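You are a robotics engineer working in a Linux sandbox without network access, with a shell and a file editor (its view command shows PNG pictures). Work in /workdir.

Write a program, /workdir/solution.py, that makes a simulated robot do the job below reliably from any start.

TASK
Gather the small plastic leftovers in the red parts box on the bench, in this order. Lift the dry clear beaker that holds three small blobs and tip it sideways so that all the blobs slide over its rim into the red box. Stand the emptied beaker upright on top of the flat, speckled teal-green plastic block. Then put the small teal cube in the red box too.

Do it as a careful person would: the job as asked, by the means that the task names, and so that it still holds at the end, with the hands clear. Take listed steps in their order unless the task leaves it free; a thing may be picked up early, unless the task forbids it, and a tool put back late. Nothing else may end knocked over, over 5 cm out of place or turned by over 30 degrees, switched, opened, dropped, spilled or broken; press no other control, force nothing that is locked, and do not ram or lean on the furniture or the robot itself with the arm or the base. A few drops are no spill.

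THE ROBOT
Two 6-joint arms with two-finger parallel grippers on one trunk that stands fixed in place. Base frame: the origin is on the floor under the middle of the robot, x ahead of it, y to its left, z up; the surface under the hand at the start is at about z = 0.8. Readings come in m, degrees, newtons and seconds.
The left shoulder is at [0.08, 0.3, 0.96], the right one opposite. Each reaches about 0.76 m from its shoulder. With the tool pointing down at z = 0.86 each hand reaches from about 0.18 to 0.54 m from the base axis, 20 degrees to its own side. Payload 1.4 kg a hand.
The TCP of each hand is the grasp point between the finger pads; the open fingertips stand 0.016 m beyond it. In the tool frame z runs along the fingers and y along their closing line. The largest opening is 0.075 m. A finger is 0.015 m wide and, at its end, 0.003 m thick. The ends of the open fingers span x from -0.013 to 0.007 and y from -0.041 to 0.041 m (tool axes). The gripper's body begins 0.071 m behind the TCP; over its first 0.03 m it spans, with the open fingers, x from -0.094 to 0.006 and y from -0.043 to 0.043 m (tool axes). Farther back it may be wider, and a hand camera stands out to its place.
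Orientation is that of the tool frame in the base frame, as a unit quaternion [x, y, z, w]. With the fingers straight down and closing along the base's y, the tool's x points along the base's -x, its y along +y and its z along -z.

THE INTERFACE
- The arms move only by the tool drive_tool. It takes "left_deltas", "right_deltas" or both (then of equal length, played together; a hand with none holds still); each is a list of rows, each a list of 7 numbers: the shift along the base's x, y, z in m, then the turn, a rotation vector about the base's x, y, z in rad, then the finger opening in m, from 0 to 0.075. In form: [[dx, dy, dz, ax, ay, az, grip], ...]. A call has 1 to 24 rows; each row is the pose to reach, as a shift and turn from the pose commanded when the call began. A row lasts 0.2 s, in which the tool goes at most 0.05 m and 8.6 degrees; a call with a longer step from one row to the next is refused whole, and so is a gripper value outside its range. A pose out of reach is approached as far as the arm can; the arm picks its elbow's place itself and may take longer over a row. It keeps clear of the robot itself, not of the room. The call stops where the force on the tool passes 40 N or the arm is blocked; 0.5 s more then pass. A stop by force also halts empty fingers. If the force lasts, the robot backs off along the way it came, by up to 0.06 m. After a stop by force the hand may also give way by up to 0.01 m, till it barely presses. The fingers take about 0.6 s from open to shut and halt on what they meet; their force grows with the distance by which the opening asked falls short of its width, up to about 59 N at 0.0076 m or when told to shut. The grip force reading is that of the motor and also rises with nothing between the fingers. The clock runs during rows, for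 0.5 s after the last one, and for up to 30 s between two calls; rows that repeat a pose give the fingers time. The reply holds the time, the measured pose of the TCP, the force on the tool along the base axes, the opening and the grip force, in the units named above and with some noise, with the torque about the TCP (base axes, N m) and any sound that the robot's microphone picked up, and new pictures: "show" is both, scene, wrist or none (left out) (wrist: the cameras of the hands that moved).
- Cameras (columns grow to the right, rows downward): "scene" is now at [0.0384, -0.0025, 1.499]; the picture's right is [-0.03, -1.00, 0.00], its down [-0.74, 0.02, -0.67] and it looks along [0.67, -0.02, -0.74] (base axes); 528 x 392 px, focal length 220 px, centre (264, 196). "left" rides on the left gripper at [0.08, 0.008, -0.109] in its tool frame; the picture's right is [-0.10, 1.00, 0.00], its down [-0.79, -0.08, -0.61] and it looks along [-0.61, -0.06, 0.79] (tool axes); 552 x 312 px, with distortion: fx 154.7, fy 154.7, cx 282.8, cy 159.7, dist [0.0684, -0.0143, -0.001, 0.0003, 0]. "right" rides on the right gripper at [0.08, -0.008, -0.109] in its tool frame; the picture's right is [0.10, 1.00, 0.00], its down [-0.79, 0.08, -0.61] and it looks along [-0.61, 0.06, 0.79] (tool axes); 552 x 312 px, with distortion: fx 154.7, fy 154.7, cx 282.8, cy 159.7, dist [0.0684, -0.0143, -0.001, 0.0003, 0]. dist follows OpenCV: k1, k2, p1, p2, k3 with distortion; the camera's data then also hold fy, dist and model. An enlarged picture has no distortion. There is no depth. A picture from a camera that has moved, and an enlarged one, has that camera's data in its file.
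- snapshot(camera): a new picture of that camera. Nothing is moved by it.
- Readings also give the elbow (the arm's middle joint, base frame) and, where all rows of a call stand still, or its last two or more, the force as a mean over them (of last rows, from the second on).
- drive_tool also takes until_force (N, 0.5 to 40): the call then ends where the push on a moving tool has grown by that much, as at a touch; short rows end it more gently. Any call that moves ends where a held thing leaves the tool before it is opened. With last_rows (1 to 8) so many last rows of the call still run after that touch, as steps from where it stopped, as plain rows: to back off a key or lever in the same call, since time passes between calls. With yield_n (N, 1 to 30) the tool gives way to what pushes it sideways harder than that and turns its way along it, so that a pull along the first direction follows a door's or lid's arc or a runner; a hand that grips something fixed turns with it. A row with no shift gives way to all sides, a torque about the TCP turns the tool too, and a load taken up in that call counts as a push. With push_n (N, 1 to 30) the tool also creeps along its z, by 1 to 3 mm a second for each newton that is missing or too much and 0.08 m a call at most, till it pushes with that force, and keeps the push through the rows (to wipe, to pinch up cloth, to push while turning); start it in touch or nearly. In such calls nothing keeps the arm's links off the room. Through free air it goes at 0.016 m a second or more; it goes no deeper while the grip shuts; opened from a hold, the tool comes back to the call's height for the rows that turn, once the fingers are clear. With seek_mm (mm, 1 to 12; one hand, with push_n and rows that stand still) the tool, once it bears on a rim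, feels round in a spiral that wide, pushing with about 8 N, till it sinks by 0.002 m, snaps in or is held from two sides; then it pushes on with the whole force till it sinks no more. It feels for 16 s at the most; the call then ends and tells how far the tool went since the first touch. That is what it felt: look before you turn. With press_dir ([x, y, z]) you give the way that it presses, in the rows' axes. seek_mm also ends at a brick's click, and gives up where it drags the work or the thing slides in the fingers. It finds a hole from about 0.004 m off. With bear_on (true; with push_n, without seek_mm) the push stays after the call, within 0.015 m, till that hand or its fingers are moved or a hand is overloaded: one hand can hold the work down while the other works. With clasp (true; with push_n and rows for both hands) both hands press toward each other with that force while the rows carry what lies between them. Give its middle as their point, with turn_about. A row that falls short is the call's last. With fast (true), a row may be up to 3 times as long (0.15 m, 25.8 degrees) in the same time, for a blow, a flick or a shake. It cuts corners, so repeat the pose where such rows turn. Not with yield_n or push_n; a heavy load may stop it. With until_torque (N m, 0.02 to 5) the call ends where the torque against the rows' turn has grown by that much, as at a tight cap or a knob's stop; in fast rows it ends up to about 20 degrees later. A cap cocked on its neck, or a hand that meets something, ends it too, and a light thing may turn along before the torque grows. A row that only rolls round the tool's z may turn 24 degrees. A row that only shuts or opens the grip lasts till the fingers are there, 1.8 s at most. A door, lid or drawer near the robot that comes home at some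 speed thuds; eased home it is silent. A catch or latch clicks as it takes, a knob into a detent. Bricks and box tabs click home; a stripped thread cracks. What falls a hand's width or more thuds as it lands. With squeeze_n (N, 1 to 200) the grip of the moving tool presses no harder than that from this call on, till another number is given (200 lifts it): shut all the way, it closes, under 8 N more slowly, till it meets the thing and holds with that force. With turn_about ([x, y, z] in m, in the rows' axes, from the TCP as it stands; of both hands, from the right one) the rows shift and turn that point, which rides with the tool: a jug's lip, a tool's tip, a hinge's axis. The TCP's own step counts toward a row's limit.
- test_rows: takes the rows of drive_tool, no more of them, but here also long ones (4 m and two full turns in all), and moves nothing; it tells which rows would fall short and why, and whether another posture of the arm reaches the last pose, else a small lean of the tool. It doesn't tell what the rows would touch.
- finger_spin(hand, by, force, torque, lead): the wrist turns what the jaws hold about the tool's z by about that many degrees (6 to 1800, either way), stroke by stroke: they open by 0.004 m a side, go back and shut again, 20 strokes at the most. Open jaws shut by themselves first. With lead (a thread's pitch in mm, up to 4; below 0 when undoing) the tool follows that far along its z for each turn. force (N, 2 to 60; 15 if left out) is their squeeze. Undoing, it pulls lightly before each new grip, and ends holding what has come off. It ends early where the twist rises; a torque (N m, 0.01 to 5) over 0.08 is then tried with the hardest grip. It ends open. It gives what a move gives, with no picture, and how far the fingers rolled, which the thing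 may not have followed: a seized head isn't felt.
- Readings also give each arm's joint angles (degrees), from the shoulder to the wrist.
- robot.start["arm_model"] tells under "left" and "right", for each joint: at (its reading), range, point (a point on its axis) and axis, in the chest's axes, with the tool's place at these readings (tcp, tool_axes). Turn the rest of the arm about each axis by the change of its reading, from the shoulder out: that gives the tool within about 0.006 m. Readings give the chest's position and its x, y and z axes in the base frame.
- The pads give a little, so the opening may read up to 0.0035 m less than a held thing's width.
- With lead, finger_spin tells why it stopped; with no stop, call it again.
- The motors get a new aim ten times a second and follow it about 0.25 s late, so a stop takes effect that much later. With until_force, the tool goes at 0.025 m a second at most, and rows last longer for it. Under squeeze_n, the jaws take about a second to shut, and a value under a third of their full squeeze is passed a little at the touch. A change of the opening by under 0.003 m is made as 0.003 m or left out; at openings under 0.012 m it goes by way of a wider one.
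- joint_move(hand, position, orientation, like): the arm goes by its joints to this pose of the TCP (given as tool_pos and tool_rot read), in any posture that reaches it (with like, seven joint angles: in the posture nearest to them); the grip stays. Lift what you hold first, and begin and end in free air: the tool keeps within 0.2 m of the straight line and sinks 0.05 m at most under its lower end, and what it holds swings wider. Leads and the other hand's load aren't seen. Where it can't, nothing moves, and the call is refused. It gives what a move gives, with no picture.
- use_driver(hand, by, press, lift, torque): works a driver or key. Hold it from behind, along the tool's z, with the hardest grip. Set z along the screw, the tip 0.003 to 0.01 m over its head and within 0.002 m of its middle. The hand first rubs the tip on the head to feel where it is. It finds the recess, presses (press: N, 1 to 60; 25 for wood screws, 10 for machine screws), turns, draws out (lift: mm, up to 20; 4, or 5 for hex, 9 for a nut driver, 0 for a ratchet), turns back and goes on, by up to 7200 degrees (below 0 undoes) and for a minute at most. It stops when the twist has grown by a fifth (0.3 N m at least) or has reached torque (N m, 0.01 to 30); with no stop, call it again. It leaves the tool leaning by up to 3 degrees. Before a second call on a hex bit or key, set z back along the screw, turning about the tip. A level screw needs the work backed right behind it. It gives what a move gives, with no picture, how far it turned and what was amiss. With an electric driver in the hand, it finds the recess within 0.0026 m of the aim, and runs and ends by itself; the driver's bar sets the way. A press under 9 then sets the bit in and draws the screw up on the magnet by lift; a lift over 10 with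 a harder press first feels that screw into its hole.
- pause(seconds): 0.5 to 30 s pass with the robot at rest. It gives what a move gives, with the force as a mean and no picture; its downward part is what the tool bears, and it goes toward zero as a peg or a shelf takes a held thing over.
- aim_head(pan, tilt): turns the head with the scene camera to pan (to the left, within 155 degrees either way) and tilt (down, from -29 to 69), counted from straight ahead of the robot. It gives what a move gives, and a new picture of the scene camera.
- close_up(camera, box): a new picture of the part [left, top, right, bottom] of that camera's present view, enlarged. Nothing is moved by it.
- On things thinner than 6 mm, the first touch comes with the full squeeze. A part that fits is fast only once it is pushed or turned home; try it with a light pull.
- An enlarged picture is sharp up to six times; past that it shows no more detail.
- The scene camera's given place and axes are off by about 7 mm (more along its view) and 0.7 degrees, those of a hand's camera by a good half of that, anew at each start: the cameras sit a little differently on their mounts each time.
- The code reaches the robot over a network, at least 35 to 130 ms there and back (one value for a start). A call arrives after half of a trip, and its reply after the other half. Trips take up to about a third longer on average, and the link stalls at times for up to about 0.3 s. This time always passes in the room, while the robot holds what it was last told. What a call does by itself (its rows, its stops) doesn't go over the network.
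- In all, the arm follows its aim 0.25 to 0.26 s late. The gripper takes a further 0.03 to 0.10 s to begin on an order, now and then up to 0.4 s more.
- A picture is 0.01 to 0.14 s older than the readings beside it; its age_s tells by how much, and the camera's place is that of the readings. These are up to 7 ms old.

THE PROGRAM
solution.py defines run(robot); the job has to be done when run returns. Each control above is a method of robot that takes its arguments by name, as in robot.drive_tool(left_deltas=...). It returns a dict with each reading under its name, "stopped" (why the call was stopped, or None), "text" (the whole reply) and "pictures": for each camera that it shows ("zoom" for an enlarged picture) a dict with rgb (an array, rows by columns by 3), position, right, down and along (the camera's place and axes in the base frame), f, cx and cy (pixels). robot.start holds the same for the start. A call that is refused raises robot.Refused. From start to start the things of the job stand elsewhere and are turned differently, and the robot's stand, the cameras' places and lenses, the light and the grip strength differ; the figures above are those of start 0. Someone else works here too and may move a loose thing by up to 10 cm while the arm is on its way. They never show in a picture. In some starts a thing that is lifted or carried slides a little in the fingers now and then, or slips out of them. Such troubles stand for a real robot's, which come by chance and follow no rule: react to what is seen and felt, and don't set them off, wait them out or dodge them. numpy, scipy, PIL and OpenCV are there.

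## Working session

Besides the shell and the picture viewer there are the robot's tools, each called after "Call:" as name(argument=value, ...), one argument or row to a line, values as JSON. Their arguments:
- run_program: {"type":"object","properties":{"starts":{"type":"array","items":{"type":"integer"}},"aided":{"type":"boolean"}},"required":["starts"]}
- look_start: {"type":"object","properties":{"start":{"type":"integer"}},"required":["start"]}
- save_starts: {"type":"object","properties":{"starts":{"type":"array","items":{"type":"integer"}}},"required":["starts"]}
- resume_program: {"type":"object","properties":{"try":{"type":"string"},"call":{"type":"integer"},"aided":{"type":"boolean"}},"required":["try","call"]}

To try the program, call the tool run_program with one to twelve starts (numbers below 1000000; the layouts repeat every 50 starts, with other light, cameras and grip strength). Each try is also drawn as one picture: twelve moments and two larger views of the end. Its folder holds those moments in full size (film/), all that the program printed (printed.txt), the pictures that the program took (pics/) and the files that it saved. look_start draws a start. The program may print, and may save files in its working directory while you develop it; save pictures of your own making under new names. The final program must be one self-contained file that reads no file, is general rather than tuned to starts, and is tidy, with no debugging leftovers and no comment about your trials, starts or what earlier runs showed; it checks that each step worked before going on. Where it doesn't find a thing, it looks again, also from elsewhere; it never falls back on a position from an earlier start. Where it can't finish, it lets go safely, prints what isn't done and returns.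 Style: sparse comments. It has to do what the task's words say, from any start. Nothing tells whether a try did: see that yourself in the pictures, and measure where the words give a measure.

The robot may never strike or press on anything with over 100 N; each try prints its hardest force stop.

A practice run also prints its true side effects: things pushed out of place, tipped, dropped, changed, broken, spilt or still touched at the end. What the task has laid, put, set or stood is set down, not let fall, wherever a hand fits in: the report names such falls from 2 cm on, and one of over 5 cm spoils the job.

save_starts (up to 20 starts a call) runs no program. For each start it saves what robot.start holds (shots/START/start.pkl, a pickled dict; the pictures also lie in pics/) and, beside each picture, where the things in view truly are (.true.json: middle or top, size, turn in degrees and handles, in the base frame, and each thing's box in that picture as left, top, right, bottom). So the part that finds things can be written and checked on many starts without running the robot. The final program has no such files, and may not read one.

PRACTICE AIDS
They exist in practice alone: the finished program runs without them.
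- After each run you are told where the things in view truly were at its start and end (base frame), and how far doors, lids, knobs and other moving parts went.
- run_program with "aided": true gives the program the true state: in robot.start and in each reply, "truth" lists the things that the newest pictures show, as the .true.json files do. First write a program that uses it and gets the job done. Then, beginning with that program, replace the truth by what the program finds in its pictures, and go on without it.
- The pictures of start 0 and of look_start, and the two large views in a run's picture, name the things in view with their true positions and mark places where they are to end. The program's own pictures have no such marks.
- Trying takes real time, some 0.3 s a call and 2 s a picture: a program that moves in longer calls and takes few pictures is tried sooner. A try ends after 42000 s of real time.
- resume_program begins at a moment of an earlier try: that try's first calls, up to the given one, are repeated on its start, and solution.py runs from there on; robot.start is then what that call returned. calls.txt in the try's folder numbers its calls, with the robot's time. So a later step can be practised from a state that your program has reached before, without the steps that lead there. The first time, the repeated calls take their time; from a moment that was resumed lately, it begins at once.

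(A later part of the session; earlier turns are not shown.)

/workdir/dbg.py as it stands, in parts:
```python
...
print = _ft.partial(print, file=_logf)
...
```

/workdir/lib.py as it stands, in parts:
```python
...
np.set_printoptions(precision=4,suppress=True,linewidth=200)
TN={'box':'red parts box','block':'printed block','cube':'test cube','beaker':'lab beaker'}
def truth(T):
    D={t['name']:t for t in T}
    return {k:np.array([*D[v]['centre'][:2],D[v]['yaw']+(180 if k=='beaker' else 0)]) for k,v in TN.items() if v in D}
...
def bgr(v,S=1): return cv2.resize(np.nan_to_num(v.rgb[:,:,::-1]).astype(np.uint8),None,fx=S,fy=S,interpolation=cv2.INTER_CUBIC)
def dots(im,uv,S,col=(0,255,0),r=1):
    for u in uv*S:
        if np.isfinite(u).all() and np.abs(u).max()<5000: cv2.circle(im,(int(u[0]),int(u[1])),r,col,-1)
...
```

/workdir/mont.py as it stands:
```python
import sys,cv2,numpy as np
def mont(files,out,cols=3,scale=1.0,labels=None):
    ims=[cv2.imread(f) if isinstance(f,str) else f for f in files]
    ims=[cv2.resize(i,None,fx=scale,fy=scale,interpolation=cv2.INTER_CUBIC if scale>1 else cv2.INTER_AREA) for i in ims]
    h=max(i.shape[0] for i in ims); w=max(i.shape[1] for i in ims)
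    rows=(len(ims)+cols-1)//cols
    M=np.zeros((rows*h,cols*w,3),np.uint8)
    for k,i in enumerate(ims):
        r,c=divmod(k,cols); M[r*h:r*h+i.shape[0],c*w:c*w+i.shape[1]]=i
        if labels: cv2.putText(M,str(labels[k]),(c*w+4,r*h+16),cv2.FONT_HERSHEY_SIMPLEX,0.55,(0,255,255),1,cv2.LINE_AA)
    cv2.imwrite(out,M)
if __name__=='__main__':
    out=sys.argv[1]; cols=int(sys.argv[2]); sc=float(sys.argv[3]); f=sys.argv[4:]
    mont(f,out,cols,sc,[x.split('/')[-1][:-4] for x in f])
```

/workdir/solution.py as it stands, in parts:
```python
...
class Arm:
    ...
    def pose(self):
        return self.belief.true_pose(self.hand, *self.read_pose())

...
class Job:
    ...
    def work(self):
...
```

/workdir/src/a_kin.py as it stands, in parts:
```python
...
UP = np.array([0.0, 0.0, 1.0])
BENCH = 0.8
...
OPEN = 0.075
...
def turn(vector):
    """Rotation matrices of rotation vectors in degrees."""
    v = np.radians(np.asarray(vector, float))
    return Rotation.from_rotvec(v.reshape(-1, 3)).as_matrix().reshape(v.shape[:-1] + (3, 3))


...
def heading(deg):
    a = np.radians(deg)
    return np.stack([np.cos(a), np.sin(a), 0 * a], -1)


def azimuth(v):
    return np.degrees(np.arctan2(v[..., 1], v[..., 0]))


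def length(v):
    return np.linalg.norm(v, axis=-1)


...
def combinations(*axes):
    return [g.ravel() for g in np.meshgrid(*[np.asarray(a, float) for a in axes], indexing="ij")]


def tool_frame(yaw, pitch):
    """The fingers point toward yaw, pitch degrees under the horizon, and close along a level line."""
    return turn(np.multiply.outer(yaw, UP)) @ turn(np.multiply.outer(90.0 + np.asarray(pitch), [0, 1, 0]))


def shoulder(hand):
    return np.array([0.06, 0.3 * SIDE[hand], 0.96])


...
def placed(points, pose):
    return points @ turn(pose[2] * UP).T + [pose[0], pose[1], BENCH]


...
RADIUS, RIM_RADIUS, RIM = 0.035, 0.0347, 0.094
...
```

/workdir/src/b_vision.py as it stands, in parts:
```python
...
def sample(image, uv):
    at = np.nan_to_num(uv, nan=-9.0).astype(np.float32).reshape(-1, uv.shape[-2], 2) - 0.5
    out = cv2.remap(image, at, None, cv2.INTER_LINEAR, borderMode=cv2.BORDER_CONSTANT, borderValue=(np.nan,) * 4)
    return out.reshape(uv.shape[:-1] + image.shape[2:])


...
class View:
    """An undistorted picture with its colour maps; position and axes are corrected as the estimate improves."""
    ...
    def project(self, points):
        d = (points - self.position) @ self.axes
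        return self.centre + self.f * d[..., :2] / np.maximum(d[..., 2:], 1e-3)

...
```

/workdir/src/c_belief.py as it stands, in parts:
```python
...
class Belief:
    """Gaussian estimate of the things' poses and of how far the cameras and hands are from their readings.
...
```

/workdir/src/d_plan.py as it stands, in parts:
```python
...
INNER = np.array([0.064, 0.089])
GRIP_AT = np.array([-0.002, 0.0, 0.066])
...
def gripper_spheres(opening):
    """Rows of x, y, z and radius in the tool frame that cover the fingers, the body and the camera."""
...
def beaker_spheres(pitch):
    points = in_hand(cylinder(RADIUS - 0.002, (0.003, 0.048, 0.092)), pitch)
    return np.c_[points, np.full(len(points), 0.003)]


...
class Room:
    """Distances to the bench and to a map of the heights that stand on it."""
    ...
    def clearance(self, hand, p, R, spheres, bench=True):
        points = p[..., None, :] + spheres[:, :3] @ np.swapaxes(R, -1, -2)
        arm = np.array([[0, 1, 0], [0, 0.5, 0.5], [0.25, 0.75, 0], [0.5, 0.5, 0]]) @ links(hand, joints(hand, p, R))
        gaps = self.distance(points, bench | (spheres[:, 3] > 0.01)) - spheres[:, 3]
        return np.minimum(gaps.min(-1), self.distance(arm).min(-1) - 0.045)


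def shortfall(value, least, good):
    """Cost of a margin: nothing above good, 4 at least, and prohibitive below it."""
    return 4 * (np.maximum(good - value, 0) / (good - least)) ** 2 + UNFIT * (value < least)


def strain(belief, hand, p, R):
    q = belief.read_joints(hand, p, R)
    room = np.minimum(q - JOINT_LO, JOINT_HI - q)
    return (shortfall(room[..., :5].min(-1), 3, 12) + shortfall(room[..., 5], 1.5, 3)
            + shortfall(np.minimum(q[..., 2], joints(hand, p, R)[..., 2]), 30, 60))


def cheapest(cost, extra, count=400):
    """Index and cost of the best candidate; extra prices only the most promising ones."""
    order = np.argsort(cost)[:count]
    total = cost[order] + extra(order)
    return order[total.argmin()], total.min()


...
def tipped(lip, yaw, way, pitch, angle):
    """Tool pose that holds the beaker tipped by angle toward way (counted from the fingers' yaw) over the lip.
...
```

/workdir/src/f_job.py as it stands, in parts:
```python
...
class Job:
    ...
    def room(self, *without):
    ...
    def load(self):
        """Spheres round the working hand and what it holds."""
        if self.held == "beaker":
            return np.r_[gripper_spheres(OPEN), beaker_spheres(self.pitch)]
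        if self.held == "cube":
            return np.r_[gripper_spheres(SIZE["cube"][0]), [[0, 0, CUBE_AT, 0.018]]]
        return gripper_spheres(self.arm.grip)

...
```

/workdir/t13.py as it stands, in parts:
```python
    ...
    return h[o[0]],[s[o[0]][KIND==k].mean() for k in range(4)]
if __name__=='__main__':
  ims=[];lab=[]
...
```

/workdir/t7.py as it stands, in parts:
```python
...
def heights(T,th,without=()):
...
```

View /workdir/v/a.png

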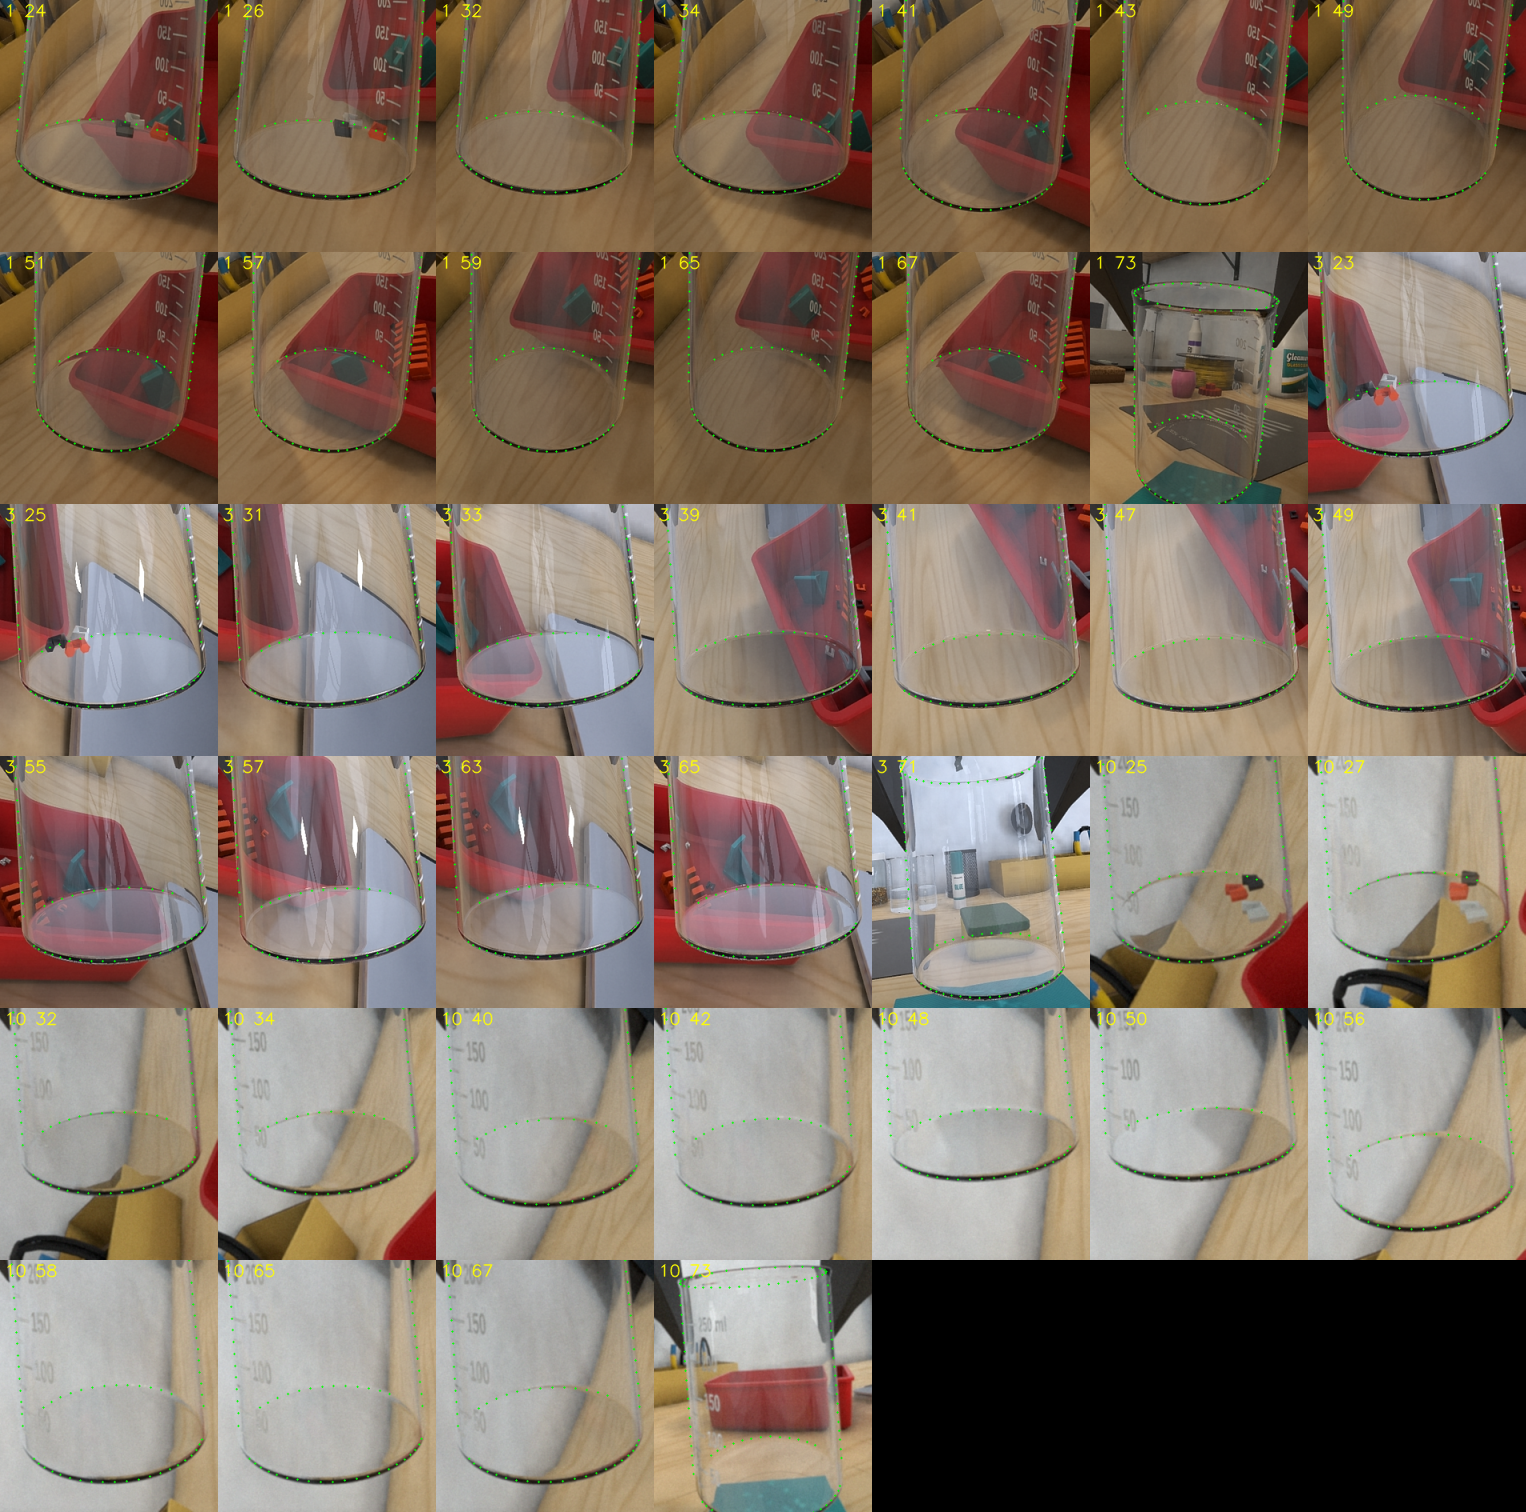

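```bash
cd /workdir && export OMP_NUM_THREADS=1 OPENBLAS_NUM_THREADS=1 && cat > t15.py <<'E'
from lib import *
import re
ims=[];lab=[]
for run in sys.argv[1].split(','):
    log=pickle.load(open(f'runs/{run}/log.pkl','rb')); txt=open(f'runs/{run}/log.txt').read()
    hand,pitch=re.findall(r"plan_beaker \('(\w+)', ([\d.]+)",txt)[1]; pitch=float(pitch)
    for i,(n,k,r) in enumerate(log[:100]):
        if n=='drive_tool': last=r
        if n=='close_up' and k['camera']==hand and last[hand+'_finger_gap']>0.072:
            v=View(r['pictures']['zoom'],hand); ims.append(np.ascontiguousarray(bgr(v)[::-1,::-1])); lab.append(f'{run[9:]} {i}')
            v=View(log[i-1][2]['pictures'][hand],hand); ims.append(np.ascontiguousarray(bgr(v)[::-1,::-1])); lab.append(f'{run[9:]} {i}'); break
mont(ims,'v/a.png',4,0.8,lab)
E
python t15.py 011_start1,011_start3,011_start10,011_start11,011_start5; python t7.py 128 | cut -c1-100
```

```text
0 l 3 p26 g1 pl0 po3 z0.121 w-50 | r 2 p32 g0 pl0 po2 z0.121 w40 2.1
1 l 1018 p26 g1 pl0 po1017 z0.157 w-100 | r 2 p26 g1 pl0 po2 z0.121 w-40 1.7
2 l 4 p26 g1 pl0 po3 z0.139 w-50 | r 2 p32 g1 pl0 po1 z0.121 w-40 1.6
3 l 3 p26 g1 pl0 po2 z0.139 w-40 | r 5 p26 g4 pl0 po1 z0.121 w-50 1.3
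4 l 3 p26 g1 pl0 po2 z0.121 w-40 | r 1 p32 g0 pl0 po1 z0.121 w-40 1.8
5 l 10 p26 g1 pl0 po9 z0.157 w-100 | r 3 p26 g1 pl0 po2 z0.121 w-40 2.1
6 l 4 p26 g1 pl0 po2 z0.121 w40 | r 3 p32 g1 pl0 po2 z0.121 w40 1.6
7 l 7 p26 g1 pl0 po6 z0.121 w-50 | r 3 p32 g0 pl0 po3 z0.121 w40 1.6
8 l 4 p26 g1 pl0 po3 z0.121 w-50 | r 3 p26 g1 pl0 po2 z0.121 w40 1.1
9 l 2018 p32 g0 pl0 po2018 z0.121 w40 | r 3 p26 g1 pl0 po2 z0.139 w50 1.0
10 l 11 p26 g1 pl0 po10 z0.157 w100 | r none 0.6
11 l 9 p32 g0 pl0 po9 z0.157 w100 | r 10 p26 g7 pl0 po3 z0.121 w50 1.6
12 l 10 p26 g1 pl1 po9 z0.157 w-100 | r 3 p26 g1 pl0 po2 z0.121 w-40 1.8
13 l 2 p26 g1 pl0 po2 z0.121 w-50 | r 2 p32 g0 pl0 po2 z0.121 w40 1.4
14 l 3 p26 g1 pl0 po3 z0.121 w40 | r 2 p32 g0 pl0 po2 z0.121 w40 1.7
15 l 9 p26 g1 pl0 po9 z0.157 w100 | r 1 p26 g1 pl0 po1 z0.121 w50 1.3
16 l 5 p26 g1 pl0 po4 z0.139 w-50 | r 3 p26 g1 pl0 po2 z0.121 w40 0.7
17 l 6 p26 g2 pl0 po4 z0.121 w-50 | r 1 p26 g1 pl0 po1 z0.121 w-50 1.6
18 l 16 p26 g1 pl0 po15 z0.157 w100 | r 2 p26 g1 pl0 po1 z0.121 w40 1.9
19 l 10 p26 g1 pl0 po10 z0.157 w100 | r 2 p26 g1 pl0 po2 z0.121 w-40 1.8
20 l 5 p26 g2 pl0 po3 z0.121 w-50 | r 2 p26 g1 pl0 po2 z0.121 w40 1.5
21 l 6 p26 g2 pl0 po4 z0.121 w-50 | r 5 p32 g4 pl0 po1 z0.121 w-40 1.1
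22 l 16 p26 g1 pl0 po15 z0.157 w100 | r 3 p26 g1 pl0 po2 z0.121 w40 1.5
23 l 6 p26 g1 pl0 po5 z0.121 w-50 | r 2 p32 g0 pl0 po2 z0.121 w40 1.9
24 l 6 p26 g1 pl0 po5 z0.121 w-50 | r 2 p26 g1 pl0 po2 z0.121 w40 1.5
25 l 13 p26 g1 pl0 po11 z0.157 w100 | r 2 p26 g1 pl0 po1 z0.121 w-50 1.3
26 l 4 p26 g1 pl0 po4 z0.121 w-50 | r 3 p32 g1 pl0 po2 z0.139 w-40 2.0
27 l 3 p26 g1 pl1 po2 z0.121 w-50 | r 2 p32 g1 pl0 po2 z0.121 w40 1.8
28 l 1029 p26 g7 pl0 po1021 z0.157 w100 | r 5 p26 g3 pl0 po2 z0.121 w40 0.6
29 l 10 p38 g0 pl0 po10 z0.157 w-100 | r 1 p32 g0 pl0 po1 z0.121 w-40 2.1
30 l 12 p26 g1 pl0 po11 z0.157 w-100 | r 2 p26 g1 pl0 po2 z0.121 w-40 2.1
31 l 13 p32 g0 pl0 po13 z0.157 w100 | r 12 p26 g1 pl4 po8 z0.157 w-100 1.3
32 l 2020 p32 g1 pl0 po2019 z0.121 w-40 | r 9 p26 g1 pl0 po8 z0.157 w100 1.5
33 l 14 p26 g1 pl0 po13 z0.157 w-100 | r 8 p26 g4 pl1 po3 z0.121 w50 1.0
34 l 15 p26 g1 pl0 po14 z0.157 w-100 | r 2 p26 g1 pl0 po2 z0.121 w40 1.1
35 l 6 p26 g1 pl0 po6 z0.121 w-50 | r 2 p26 g1 pl0 po2 z0.121 w40 1.3
36 l 2019 p32 g1 pl0 po2018 z0.121 w-40 | r 9 p32 g0 pl0 po9 z0.157 w-100 1.9
37 l 9 p26 g1 pl0 po8 z0.157 w100 | r 3 p26 g1 pl0 po2 z0.139 w50 1.5
38 l 3 p26 g1 pl0 po3 z0.121 w40 | r 4 p32 g2 pl0 po2 z0.121 w40 1.8
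39 l 4 p26 g1 pl0 po3 z0.139 w-50 | r 2 p32 g1 pl0 po2 z0.121 w40 1.7
```

View /workdir/v/a.png

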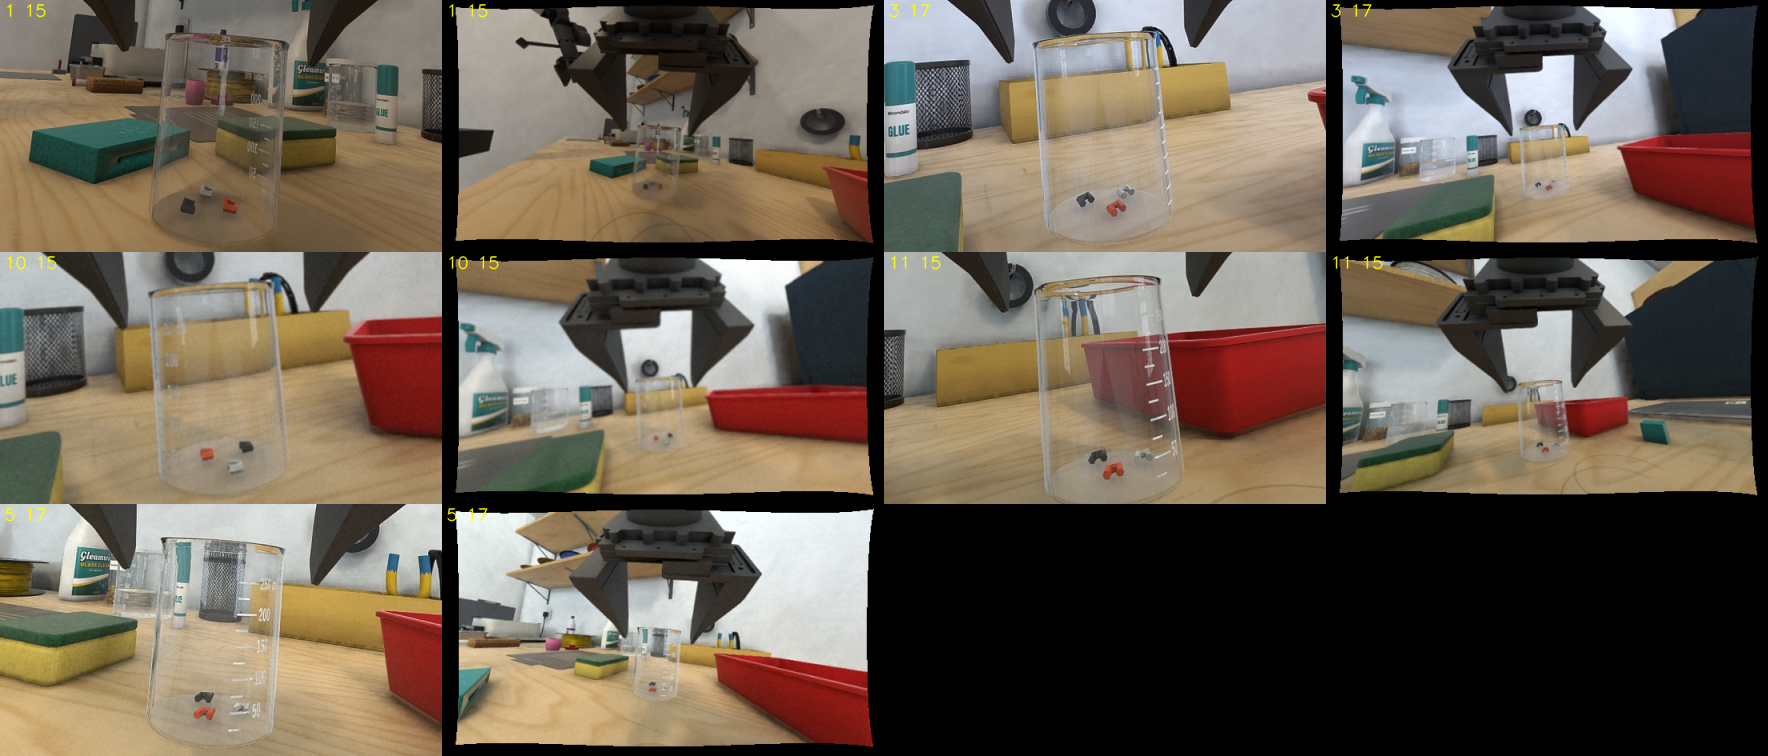

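```bash
cd /workdir && grep -l Replay *.py dev/* 2>/dev/null; grep -n -A22 "class Replay" t*.py | head -50; export OMP_NUM_THREADS=1 OPENBLAS_NUM_THREADS=1; cat > t16.py <<'E'
from lib import *
exec(open('t7.py').read().split('ang=')[0].split('\n',1)[1])
for s,h in ((10,'left'),(31,'right'),(31,'left'),(32,'right'),(36,'right'),(11,'left')):
    th=json.load(open(f'shots/{s}/pics/000_scene.true.json'))['things']; T=truth(th); b=Belief()
    print(s,h,{k:np.round(v,2).tolist() for k,v in T.items()})
    for way in (-70,-60,-45,-30,30,45,60,70):
        yaw=azimuth(np.append(T['box'][:2],0)-shoulder(h))+np.arange(-130,131,10.)
        lip=np.r_[T['box'][:2],BENCH+.12]-0.02*heading(yaw+way)
        out=[]
        for a in (35,62,88,124):
            p,R=tipped(lip,yaw,0*yaw+way,26,a); out.append(''.join('.' if c>=1000 else str(min(9,int(c))) for c in strain(b,h,p,R)))
        print('   ',f'{way:4d}',' '.join(out))
E
python t16.py | head -28
```

```text
dbg.py
solution.py
10 left {'box': [0.67, -0.09, -47.0], 'block': [0.45, 0.08, -33.0], 'cube': [0.34, 0.03, -69.0], 'beaker': [0.7, 0.12, 28.0]}
     -70 ........................... ........................... .......2113................ ...........................
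     -60 ........................... ........................... ........................... ...........................
     -45 ........................... ........................... ........................... ...........................
     -30 ........................... ........................... ........................... ...........................
      30 ........................... ........................... ........................... ...........................
      45 ........................... ........................... ........................... ...........................
      60 ........................... ........................... ........................... ...........................
      70 ........................... ........................... ................3112....... ...........................
31 right {'box': [0.71, -0.08, 176.0], 'block': [0.48, 0.29, -145.0], 'cube': [0.37, 0.05, 76.0], 'beaker': [0.54, -0.02, 84.0]}
     -70 ..........100002........... ........100002............. .....00000001.............. ...........................
     -60 ...........1012............ ..........3................ .....000002................ ...........................
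     -45 ........................... ........................... ........................... ...........................
     -30 ........................... ........................... ........................... ...........................
      30 ........................... ........................... ........................... ...........................
      45 ........................... ........................... ........................... ...........................
      60 ............2101........... ................3.......... ................200000..... ...........................
      70 ...........200001.......... .............200001........ ..............10000000..... ...........................
31 left {'box': [0.71, -0.08, 176.0], 'block': [0.48, 0.29, -145.0], 'cube': [0.37, 0.05, 76.0], 'beaker': [0.54, -0.02, 84.0]}
     -70 ........................... ........................... ........................... ...........................
     -60 ........................... ........................... ........................... ...........................
     -45 ........................... ........................... ........................... ...........................
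     -30 ........................... ........................... ........................... ...........................
      30 ........................... ........................... ........................... ...........................
      45 ........................... ........................... ........................... ...........................
      60 ........................... ........................... ........................... ...........................
      70 ........................... ........................... ........................... ...........................
32 right {'box': [0.74, -0.14, 59.0], 'block': [0.36, 0.02, 88.0], 'cube': [0.55, -0.14, 148.0], 'beaker': [0.64, 0.05, 253.0]}
```

```bash
cd /workdir && export OMP_NUM_THREADS=1 OPENBLAS_NUM_THREADS=1; cat > t16.py <<'E'
from lib import *
exec(open('t7.py').read().split('ang=')[0].split('\n',1)[1])
A=float(sys.argv[1])
print('way',list(range(20,101,10)))
for s,h in ((10,'left'),(31,'right'),(31,'left'),(32,'right'),(36,'right'),(11,'left'),(33,'left')):
    th=json.load(open(f'shots/{s}/pics/000_scene.true.json'))['things']; T=truth(th); b=Belief(); box=T['box']; room=Room(heights(T,th))
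    print(s,h,{k:np.round(v,2).tolist() for k,v in T.items()})
    for pitch in (20,32):
      out=[]
      for w in range(20,101,10):
        x,y,z,yaw,way=combinations(np.linspace(-.05,.05,5),np.linspace(-.075,.075,7),[.09,.12,.15],azimuth(np.append(box[:2],0)-shoulder(h))+np.arange(-130,131,5.),[-w,w])
        flight = 0.055 * heading(yaw + way - box[2])[:, :2]
        margin = (INNER - np.maximum(np.abs(np.c_[x, y]), np.abs(np.c_[x, y] + flight))).min(1); k=margin>0.012
        lip=placed(np.c_[x,y,z][k],box); p,R=tipped(lip,yaw[k],way[k],pitch,A); c=strain(b,h,p,R)+shortfall(margin[k],.012,.045)
        sp=np.r_[gripper_spheres(OPEN), beaker_spheres(pitch)]
        i,c=cheapest(c,lambda i: shortfall(room.clearance(h,p[i],R[i],sp),.012,.028),500)
        out.append('--' if c>=1000 else f'{c:2.0f}')
      print('   ',pitch,out)
E
python t16.py 120
```

```text
way [20, 30, 40, 50, 60, 70, 80, 90, 100]
10 left {'box': [0.67, -0.09, -47.0], 'block': [0.45, 0.08, -33.0], 'cube': [0.34, 0.03, -69.0], 'beaker': [0.7, 0.12, 28.0]}
    20 ['--', '--', ' 5', ' 4', ' 2', ' 4', '--', ' 0', ' 0']
    32 ['--', '--', '--', '--', '--', '--', ' 1', ' 0', ' 2']
31 right {'box': [0.71, -0.08, 176.0], 'block': [0.48, 0.29, -145.0], 'cube': [0.37, 0.05, 76.0], 'beaker': [0.54, -0.02, 84.0]}
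    20 [' 7', ' 3', ' 1', ' 0', ' 0', ' 0', ' 5', ' 0', ' 0']
    32 ['--', ' 5', ' 4', ' 3', ' 5', '--', ' 0', ' 0', ' 0']
31 left {'box': [0.71, -0.08, 176.0], 'block': [0.48, 0.29, -145.0], 'cube': [0.37, 0.05, 76.0], 'beaker': [0.54, -0.02, 84.0]}
    20 ['--', '--', '--', ' 6', ' 8', '--', '--', ' 1', ' 1']
    32 ['--', '--', '--', '--', '--', '--', ' 4', ' 1', ' 2']
32 right {'box': [0.74, -0.14, 59.0], 'block': [0.36, 0.02, 88.0], 'cube': [0.55, -0.14, 148.0], 'beaker': [0.64, 0.05, 253.0]}
    20 [' 8', ' 4', ' 3', ' 1', ' 1', ' 1', ' 4', ' 0', ' 0']
    32 ['--', ' 6', ' 5', ' 4', ' 5', '--', ' 0', ' 0', ' 0']
36 right {'box': [0.75, -0.15, -73.0], 'block': [0.44, 0.05, 108.0], 'cube': [0.43, -0.08, -22.0], 'beaker': [0.61, 0.04, 27.0]}
    20 ['--', ' 4', ' 1', ' 0', ' 0', ' 0', '--', ' 0', ' 0']
    32 ['--', ' 6', ' 2', ' 4', ' 4', '--', ' 0', ' 0', ' 0']
11 left {'box': [0.69, -0.07, 92.0], 'block': [0.38, 0.1, -42.0], 'cube': [0.52, -0.07, -167.0], 'beaker': [0.59, 0.08, 117.0]}
    20 ['--', '--', ' 5', ' 2', ' 2', ' 4', '--', ' 0', ' 0']
    32 ['--', '--', '--', ' 7', '--', '--', ' 1', ' 0', ' 0']
33 left {'box': [0.7, -0.12, -84.0], 'block': [0.52, 0.24, 124.0], 'cube': [0.42, 0.01, -20.0], 'beaker': [0.68, 0.08, 44.0]}
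    20 ['--', '--', '--', '--', '--', '--', '--', ' 2', ' 2']
    32 ['--', '--', '--', '--', '--', '--', ' 5', ' 2', ' 5']
```

```bash
cd /workdir && export OMP_NUM_THREADS=1 OPENBLAS_NUM_THREADS=1; cat > rep.py <<'E'
# replay a run with its own solution.py; returns records of each picture with corrected camera
import pickle,os,sys,numpy as np
class Refused(Exception): pass
class Replay:
    Refused=Refused
    def __init__(s,log): s.log=log; s.start=log[0][2]; s.i=0
    def __getattr__(s,name):
        def call(**kw):
            s.i+=1
            if s.i>=len(s.log): raise KeyboardInterrupt
            n,k,r=s.log[s.i]; assert n==name,(s.i,n,name)
            if isinstance(r,str): raise Refused(r)
            return r
        return call
def load(run):
    ns={}; cwd=os.getcwd(); src=open(f'/workdir/runs/{run}/solution.py').read()
    os.makedirs('/tmp/rep',exist_ok=True); os.chdir('/tmp/rep'); exec(compile(src,'sol','exec'),ns); os.chdir(cwd)
    return ns,Replay(pickle.load(open(f'/workdir/runs/{run}/log.pkl','rb')))
def records(run):
    f=f'/workdir/runs/{run}/rec.pkl'
    if os.path.exists(f): return pickle.load(open(f,'rb'))
    ns,rb=load(run); J=ns['Job']; recs=[]; views=[]
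    def wrap(name):
        g=getattr(J,name)
        def w(job,*a,**k):
            v=g(job,*a,**k); cam=v.camera
            rec=dict(i=rb.i,kind=name,cam=cam,position=v.position,axes=v.axes,held=job.held,pitch=getattr(job,'pitch',None),hold=getattr(job,'hold',None) and tuple(job.hold),gains=job.gains[cam],
                tool=job.arms[cam].pose() if cam!='scene' else None,things={n:job.belief[n].copy() for n in job.standing},base=job.belief.beaker_base)
            if name=='look': recs[:]=[r for r in recs if r['i']!=rb.i]
            recs.append(rec); return v
        setattr(J,name,w)
    for n in ('snapshot','close_up','look'): wrap(n)
    try: J(rb).work()
    except KeyboardInterrupt: pass
    pickle.dump(recs,open(f,'wb')); return recs
E
cat >> lib.py <<'E'
def views(run,want=lambda r:True):
    import rep
    log=pickle.load(open(f'/workdir/runs/{run}/log.pkl','rb'))
    for r in rep.records(run):
        if want(r):
            reply=log[r['i']][2]; v=View(list(reply['pictures'].values())[0],r['cam'],None,r['gains']); v.position,v.axes=r['position'],r['axes']
            yield r,v,{t['name']:t for t in reply.get('truth') or []}
E
time python -c "
import rep
for r in ['011_start1','011_start3','011_start10','011_start11','011_start5','011_start28']: print(r,len(rep.records(r)))"
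```

```text
011_start1 83
011_start3 41
011_start10 41
011_start11 120
011_start5 41
011_start28 42
real	2m0.047s
user	1m58.579s
sys	0m3.235s
```

```bash
cd /workdir && export OMP_NUM_THREADS=1 OPENBLAS_NUM_THREADS=1; cat > t17.py <<'E'
from lib import *
def glass_contours():
    """Points, tangents and kinds (rim, near and far edge of the bottom, two walls) as seen from behind along x."""
    arcs = [heading(np.arange(*span)) for span in ((0, 360, 10.0), (120, 241, 6.0), (-60, 61, 10.0))]
    rise = np.linspace(0.008, 0.088, 20)[:, None] * UP
    points = [arc * r + z * UP for arc, r, z in zip(arcs, (RIM_RADIUS, 0.034, 0.033), (RIM, 0.0005, 0.003))]
    points += [RADIUS * heading(a) + rise for a in (104, 256)]
    tangents = [np.cross(UP, arc) for arc in arcs] + [UP + 0 * rise] * 2
    return np.concatenate(points), np.concatenate(tangents), np.repeat(range(5), list(map(len, points)))


def line_directions(view):
    """Per pixel, the doubled direction of the brightness slope, near unit length wherever a line stands out."""
    tone = cv2.GaussianBlur(np.log(np.nan_to_num(view.rgb) + 20), (0, 0), 0.7)
    gx, gy = cv2.Sobel(tone, -1, 1, 0), cv2.Sobel(tone, -1, 0, 1)
    J = cv2.GaussianBlur(np.dstack([c.sum(-1) for c in (gx * gx - gy * gy, 2 * gx * gy, gx * gx + gy * gy)]), (0, 0), 0.8)
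    return J[..., :2] / (J[..., 2:] + 3 * np.median(J[..., 2]))


def fit_glass(view, foot, axes, sd,seed=0):
    """Foot and axes of the beaker near this guess, and how clearly its contours show; sd spreads its shift and turn."""
    points, tangents, kind = glass_contours()
    pivot, directions = 0.066 * UP, line_directions(view)
    dark = 2 * np.minimum(cv2.morphologyEx(np.nan_to_num(view.grey), cv2.MORPH_BLACKHAT, np.ones((9, 9), np.uint8)), 0.5)
    rng, mean, spread = np.random.default_rng(seed), np.zeros(5), 1.5 * np.eye(5)
    for blur, count in ((3, 4000), (2, 1500), (1.3, 1000), (0.8, 1000), (0.8, 600)):
        z = rng.multivariate_normal(mean, spread, count)
        frames = axes @ turn(np.c_[z[:, 3:] * sd[3:], np.zeros(count)])
        feet = foot + (z[:, :3] * sd[:3] + pivot) @ axes.T - frames @ pivot
        uv, beyond = [view.project(feet[:, None] + q @ np.swapaxes(frames, 1, 2)) for q in (points, points + 1e-4 * tangents)]
        tx, ty = np.moveaxis((beyond - uv) / length(beyond - uv)[..., None], -1, 0)
        seen = np.nan_to_num(sample(cv2.GaussianBlur(np.dstack([directions, dark]), (0, 0), blur), uv))
        along = seen[..., 0] * (ty * ty - tx * tx) - seen[..., 1] * 2 * tx * ty
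        order = np.argsort(0.5 * (z ** 2).sum(1) - (along + (kind == 1) * seen[..., 2]).sum(1))
        mean, spread = z[order[:30]].mean(0), 1.5 * np.cov(z[order[:30]].T)
    best = order[0]
    return feet[best], frames[best], np.array([along[best, kind == k].mean() for k in range(5)])
def draw(v,foot,axes):
    im=bgr(v,2); dots(im,v.project(foot+glass_contours()[0]@axes.T),2); u=v.project(foot+axes[:,2]*.047)*2
    x0=int(np.clip(u[0]-200,0,im.shape[1]-400)); return np.ascontiguousarray(im[:,x0:x0+400][::-1,::-1])
if __name__=='__main__':
  ims=[];lab=[]
  for run in sys.argv[2].split(','):
    if sys.argv[1]=='held':
      for r,v,T in views(run,lambda r:r['held']=='beaker' and r['kind']=='look' and r['i']<100):
        p,R=r['tool']; axes=R@tool_frame(0.,r['pitch']).T; foot=p-axes@GRIP_AT; t0=time.time()
        f,a,s=fit_glass(v,foot,axes,np.array([.008,.0015,.008,1.,10.]))
        at=(p-f)@a; pitch=-np.degrees(np.arcsin(R[:,2]@a[:,2])); B=T['lab beaker']
        print(run[9:],r['i'],np.round(at*1e3,1),round(pitch-r['pitch'],1),np.round(s,2),'err',np.round((f+a[:,2]*.0475-B['centre'])@axes*1e3,1),'tilt',round(np.degrees(np.arccos(a[2,2])),1),B['tilt'],round(time.time()-t0,2))
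        ims.append(draw(v,f,a)); lab.append(f"{run[9:]} {r['i']}")
    else:
      for r,v,T in views(run,lambda r:r['held'] is None and r['kind']=='close_up' and r['cam']!='scene'):
        p,R=r['tool']; axes=turn(azimuth(R[:,2])*UP); foot=np.r_[r['things']['beaker'][:2],BENCH+r['base']]; B=T['lab beaker']
        sd=np.array([.004,.003,.003,1.,1.5]); f,a,s=fit_glass(v,foot,axes,sd)
        print(run[9:],r['i'],'shift',np.round((f+a[:,2]*.06-foot-.06*UP)@axes*1e3,1),np.round(s,2),'belief err',np.round((foot+.0475*UP-B['centre'])@axes*1e3,1))
        ims.append(draw(v,f,a)); lab.append(f"{run[9:]} {r['i']}")
        print('    moved',[np.round(fit_glass(v,foot+axes@d,axes,sd)[2].mean(),2).item() for d in ([0,.02,0],[0,-.02,0],[0,.05,0],[0,-.05,0],[.03,0,0],[-.03,0,0],[.08,0,0],[0,.07,0],[0,-.07,0],[0,0.008,0])],'vs',round(s.mean(),2))
  mont(ims,'v/a.png',7,0.5,lab)
E
python t17.py stand 011_start1,011_start3,011_start10,011_start11,011_start5; python t17.py held 011_start1,011_start3,011_start10,011_start11,011_start5
```

```text
1 15 shift [4.  0.6 0.8] [0.51 0.45 0.08 0.72 0.72] belief err [4.2 0.7 0.5]
    moved [0.46, 0.12, 0.06, 0.08, 0.35, 0.26, 0.38, 0.26, 0.24, 0.5] vs 0.5
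3 17 shift [0.7 1.8 3.2] [0.7  0.6  0.17 0.84 0.71] belief err [-2.7  2.   0.5]
    moved [0.19, 0.12, 0.12, 0.08, 0.44, 0.32, 0.44, 0.3, 0.2, 0.6] vs 0.6
10 15 shift [3.9 1.6 3.1] [0.57 0.42 0.02 0.75 0.71] belief err [-7.2 -5.6  0.5]
    moved [0.22, 0.12, 0.14, 0.07, 0.41, 0.27, 0.31, 0.31, 0.18, 0.49] vs 0.49
11 15 shift [ 1.1 -0.5  2.3] [0.59 0.45 0.19 0.79 0.85] belief err [ 1.4 -0.1  0.5]
    moved [0.12, 0.21, 0.14, 0.13, 0.37, 0.26, 0.29, 0.27, 0.28, 0.57] vs 0.57
11 126 shift [0.1 7.1 5.1] [-0.08  0.29  0.07  0.56  0.65] belief err [ 12.1  -2.5 -21.5]
    moved [0.54, 0.08, 0.11, 0.11, 0.31, 0.18, 0.23, 0.25, 0.11, 0.3] vs 0.3
11 206 shift [-4.5  4.5  4.1] [-0.13  0.3   0.04  0.66  0.65] belief err [ 14.6  -4.  -21.5]
    moved [0.49, 0.08, 0.11, 0.02, 0.3, 0.16, 0.27, 0.23, 0.11, 0.3] vs 0.3
5 17 shift [6.6 2.3 3. ] [0.79 0.03 0.09 0.68 0.72] belief err [-5.7  4.8  0.5]
    moved [0.2, 0.16, 0.18, 0.15, 0.42, 0.24, 0.39, 0.16, 0.22, 0.5] vs 0.46
1 27 [-4.5 -0.3 63.9] 1.9 [0.55 0.89 0.17 0.88 0.87] err [ 3.8  1.7 -0.6] tilt 55.6 56 0.18
1 44 [-9.9  0.  76. ] 15.3 [0.52 0.86 0.41 0.79 0.88] err [ 0.5  3.6 -2.3] tilt 46.4 45 0.18
1 60 [-8.3 -0.2 75.7] 19.7 [0.54 0.83 0.32 0.72 0.84] err [0.4 1.1 0.3] tilt 43.7 44 0.18
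1 69 [-7.8  0.2 83.4] 23.3 [0.61 0.78 0.38 0.65 0.7 ] err [3.4 2.3 1.1] tilt 5.4 6 0.18
1 72 [-25.8  -1.   88.4] 8.3 [ 0.83  0.69 -0.02  0.59  0.55] err [13.8  1.5 -3.5] tilt 7.9 20 0.17
3 26 [-1.9  0.6 65. ] -0.0 [ 0.58  0.88 -0.03  0.89  0.71] err [0.9 0.2 2.7] tilt 57.4 57 0.16
3 42 [-1.5  0.8 66.4] -2.7 [0.49 0.87 0.15 0.76 0.86] err [-0.1 -2.5  1.2] tilt 59.8 58 0.16
3 58 [-2.2  0.9 65.2] -1.4 [0.62 0.89 0.35 0.86 0.68] err [-0.6 -0.7  3.4] tilt 58.4 57 0.16
3 67 [-2.8  0.4 65.6] -2.0 [0.47 0.88 0.72 0.71 0.72] err [ 0.9  1.  -0.4] tilt 20.0 18 0.16
3 70 [-3.6  0.  65.9] -2.9 [0.37 0.78 0.72 0.65 0.67] err [1.7 1.9 0.8] tilt 3.2 1 0.16
10 28 [-4.9 -0.3 66. ] 2.4 [0.44 0.72 0.29 0.4  0.71] err [-2.9 -3.4  9.1] tilt 57.2 58 0.16
10 43 [-3.8 -0.  62.2] 2.0 [0.53 0.8  0.19 0.53 0.65] err [-3.1 -4.7  8.5] tilt 57.4 59 0.16
10 59 [-2.1 -0.6 68.3] 2.2 [0.5  0.85 0.07 0.44 0.53] err [-4.1 -3.9  9.7] tilt 57.3 58 0.16
10 69 [-3.8 -0.1 72. ] 6.6 [0.37 0.8  0.08 0.57 0.68] err [-5.9 -5.3 -1.1] tilt 10.7 10 0.16
10 72 [-5.  -0.4 71.6] 4.9 [0.07 0.6  0.59 0.65 0.64] err [-6.8 -7.   1.9] tilt 5.0 8 0.16
11 26 [-1.3  0.1 64. ] 2.3 [0.45 0.74 0.14 0.56 0.83] err [2.9 0.5 1.8] tilt 58.7 58 0.17
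11 42 [-1.5 -0.1 64.1] -2.5 [0.54 0.87 0.26 0.64 0.68] err [ 2.2 -0.   1.8] tilt 56.7 58 0.17
11 58 [-1.4  0.2 64.4] 0.6 [ 0.2   0.86 -0.02  0.87  0.67] err [ 5.1 -2.2  2.2] tilt 56.7 57 0.17
11 68 [-0.9  0.3 65.2] -2.1 [0.59 0.87 0.22 0.7  0.65] err [5.2 1.4 2.3] tilt 24.6 23 0.17
11 71 [-0.2  0.5 64.1] -1.1 [0.29 0.83 0.55 0.69 0.51] err [ 4.1 -0.2  2.2] tilt 1.1 1 0.17
5 27 [-4.4  0.  67.6] -1.0 [0.61 0.88 0.22 0.84 0.82] err [-3.4 -5.1 -1.2] tilt 58.1 58 0.16
5 43 [-4.9 -0.2 67.7] -0.9 [0.65 0.91 0.07 0.81 0.86] err [-0.4 -5.7 -4.6] tilt 58.3 58 0.16
5 59 [-4.9  0.  67.6] -1.2 [0.66 0.9  0.07 0.82 0.85] err [-0.5 -5.  -4.3] tilt 58.3 58 0.16
5 68 [-6.   0.1 69. ] -1.9 [0.59 0.9  0.16 0.75 0.64] err [-3.3  5.1 -0.2] tilt 19.1 18 0.16
5 71 [-5.9 -0.  69.1] -1.8 [0.5  0.82 0.3  0.68 0.72] err [1.4 8.  1.7] tilt 2.1 1 0.16
```

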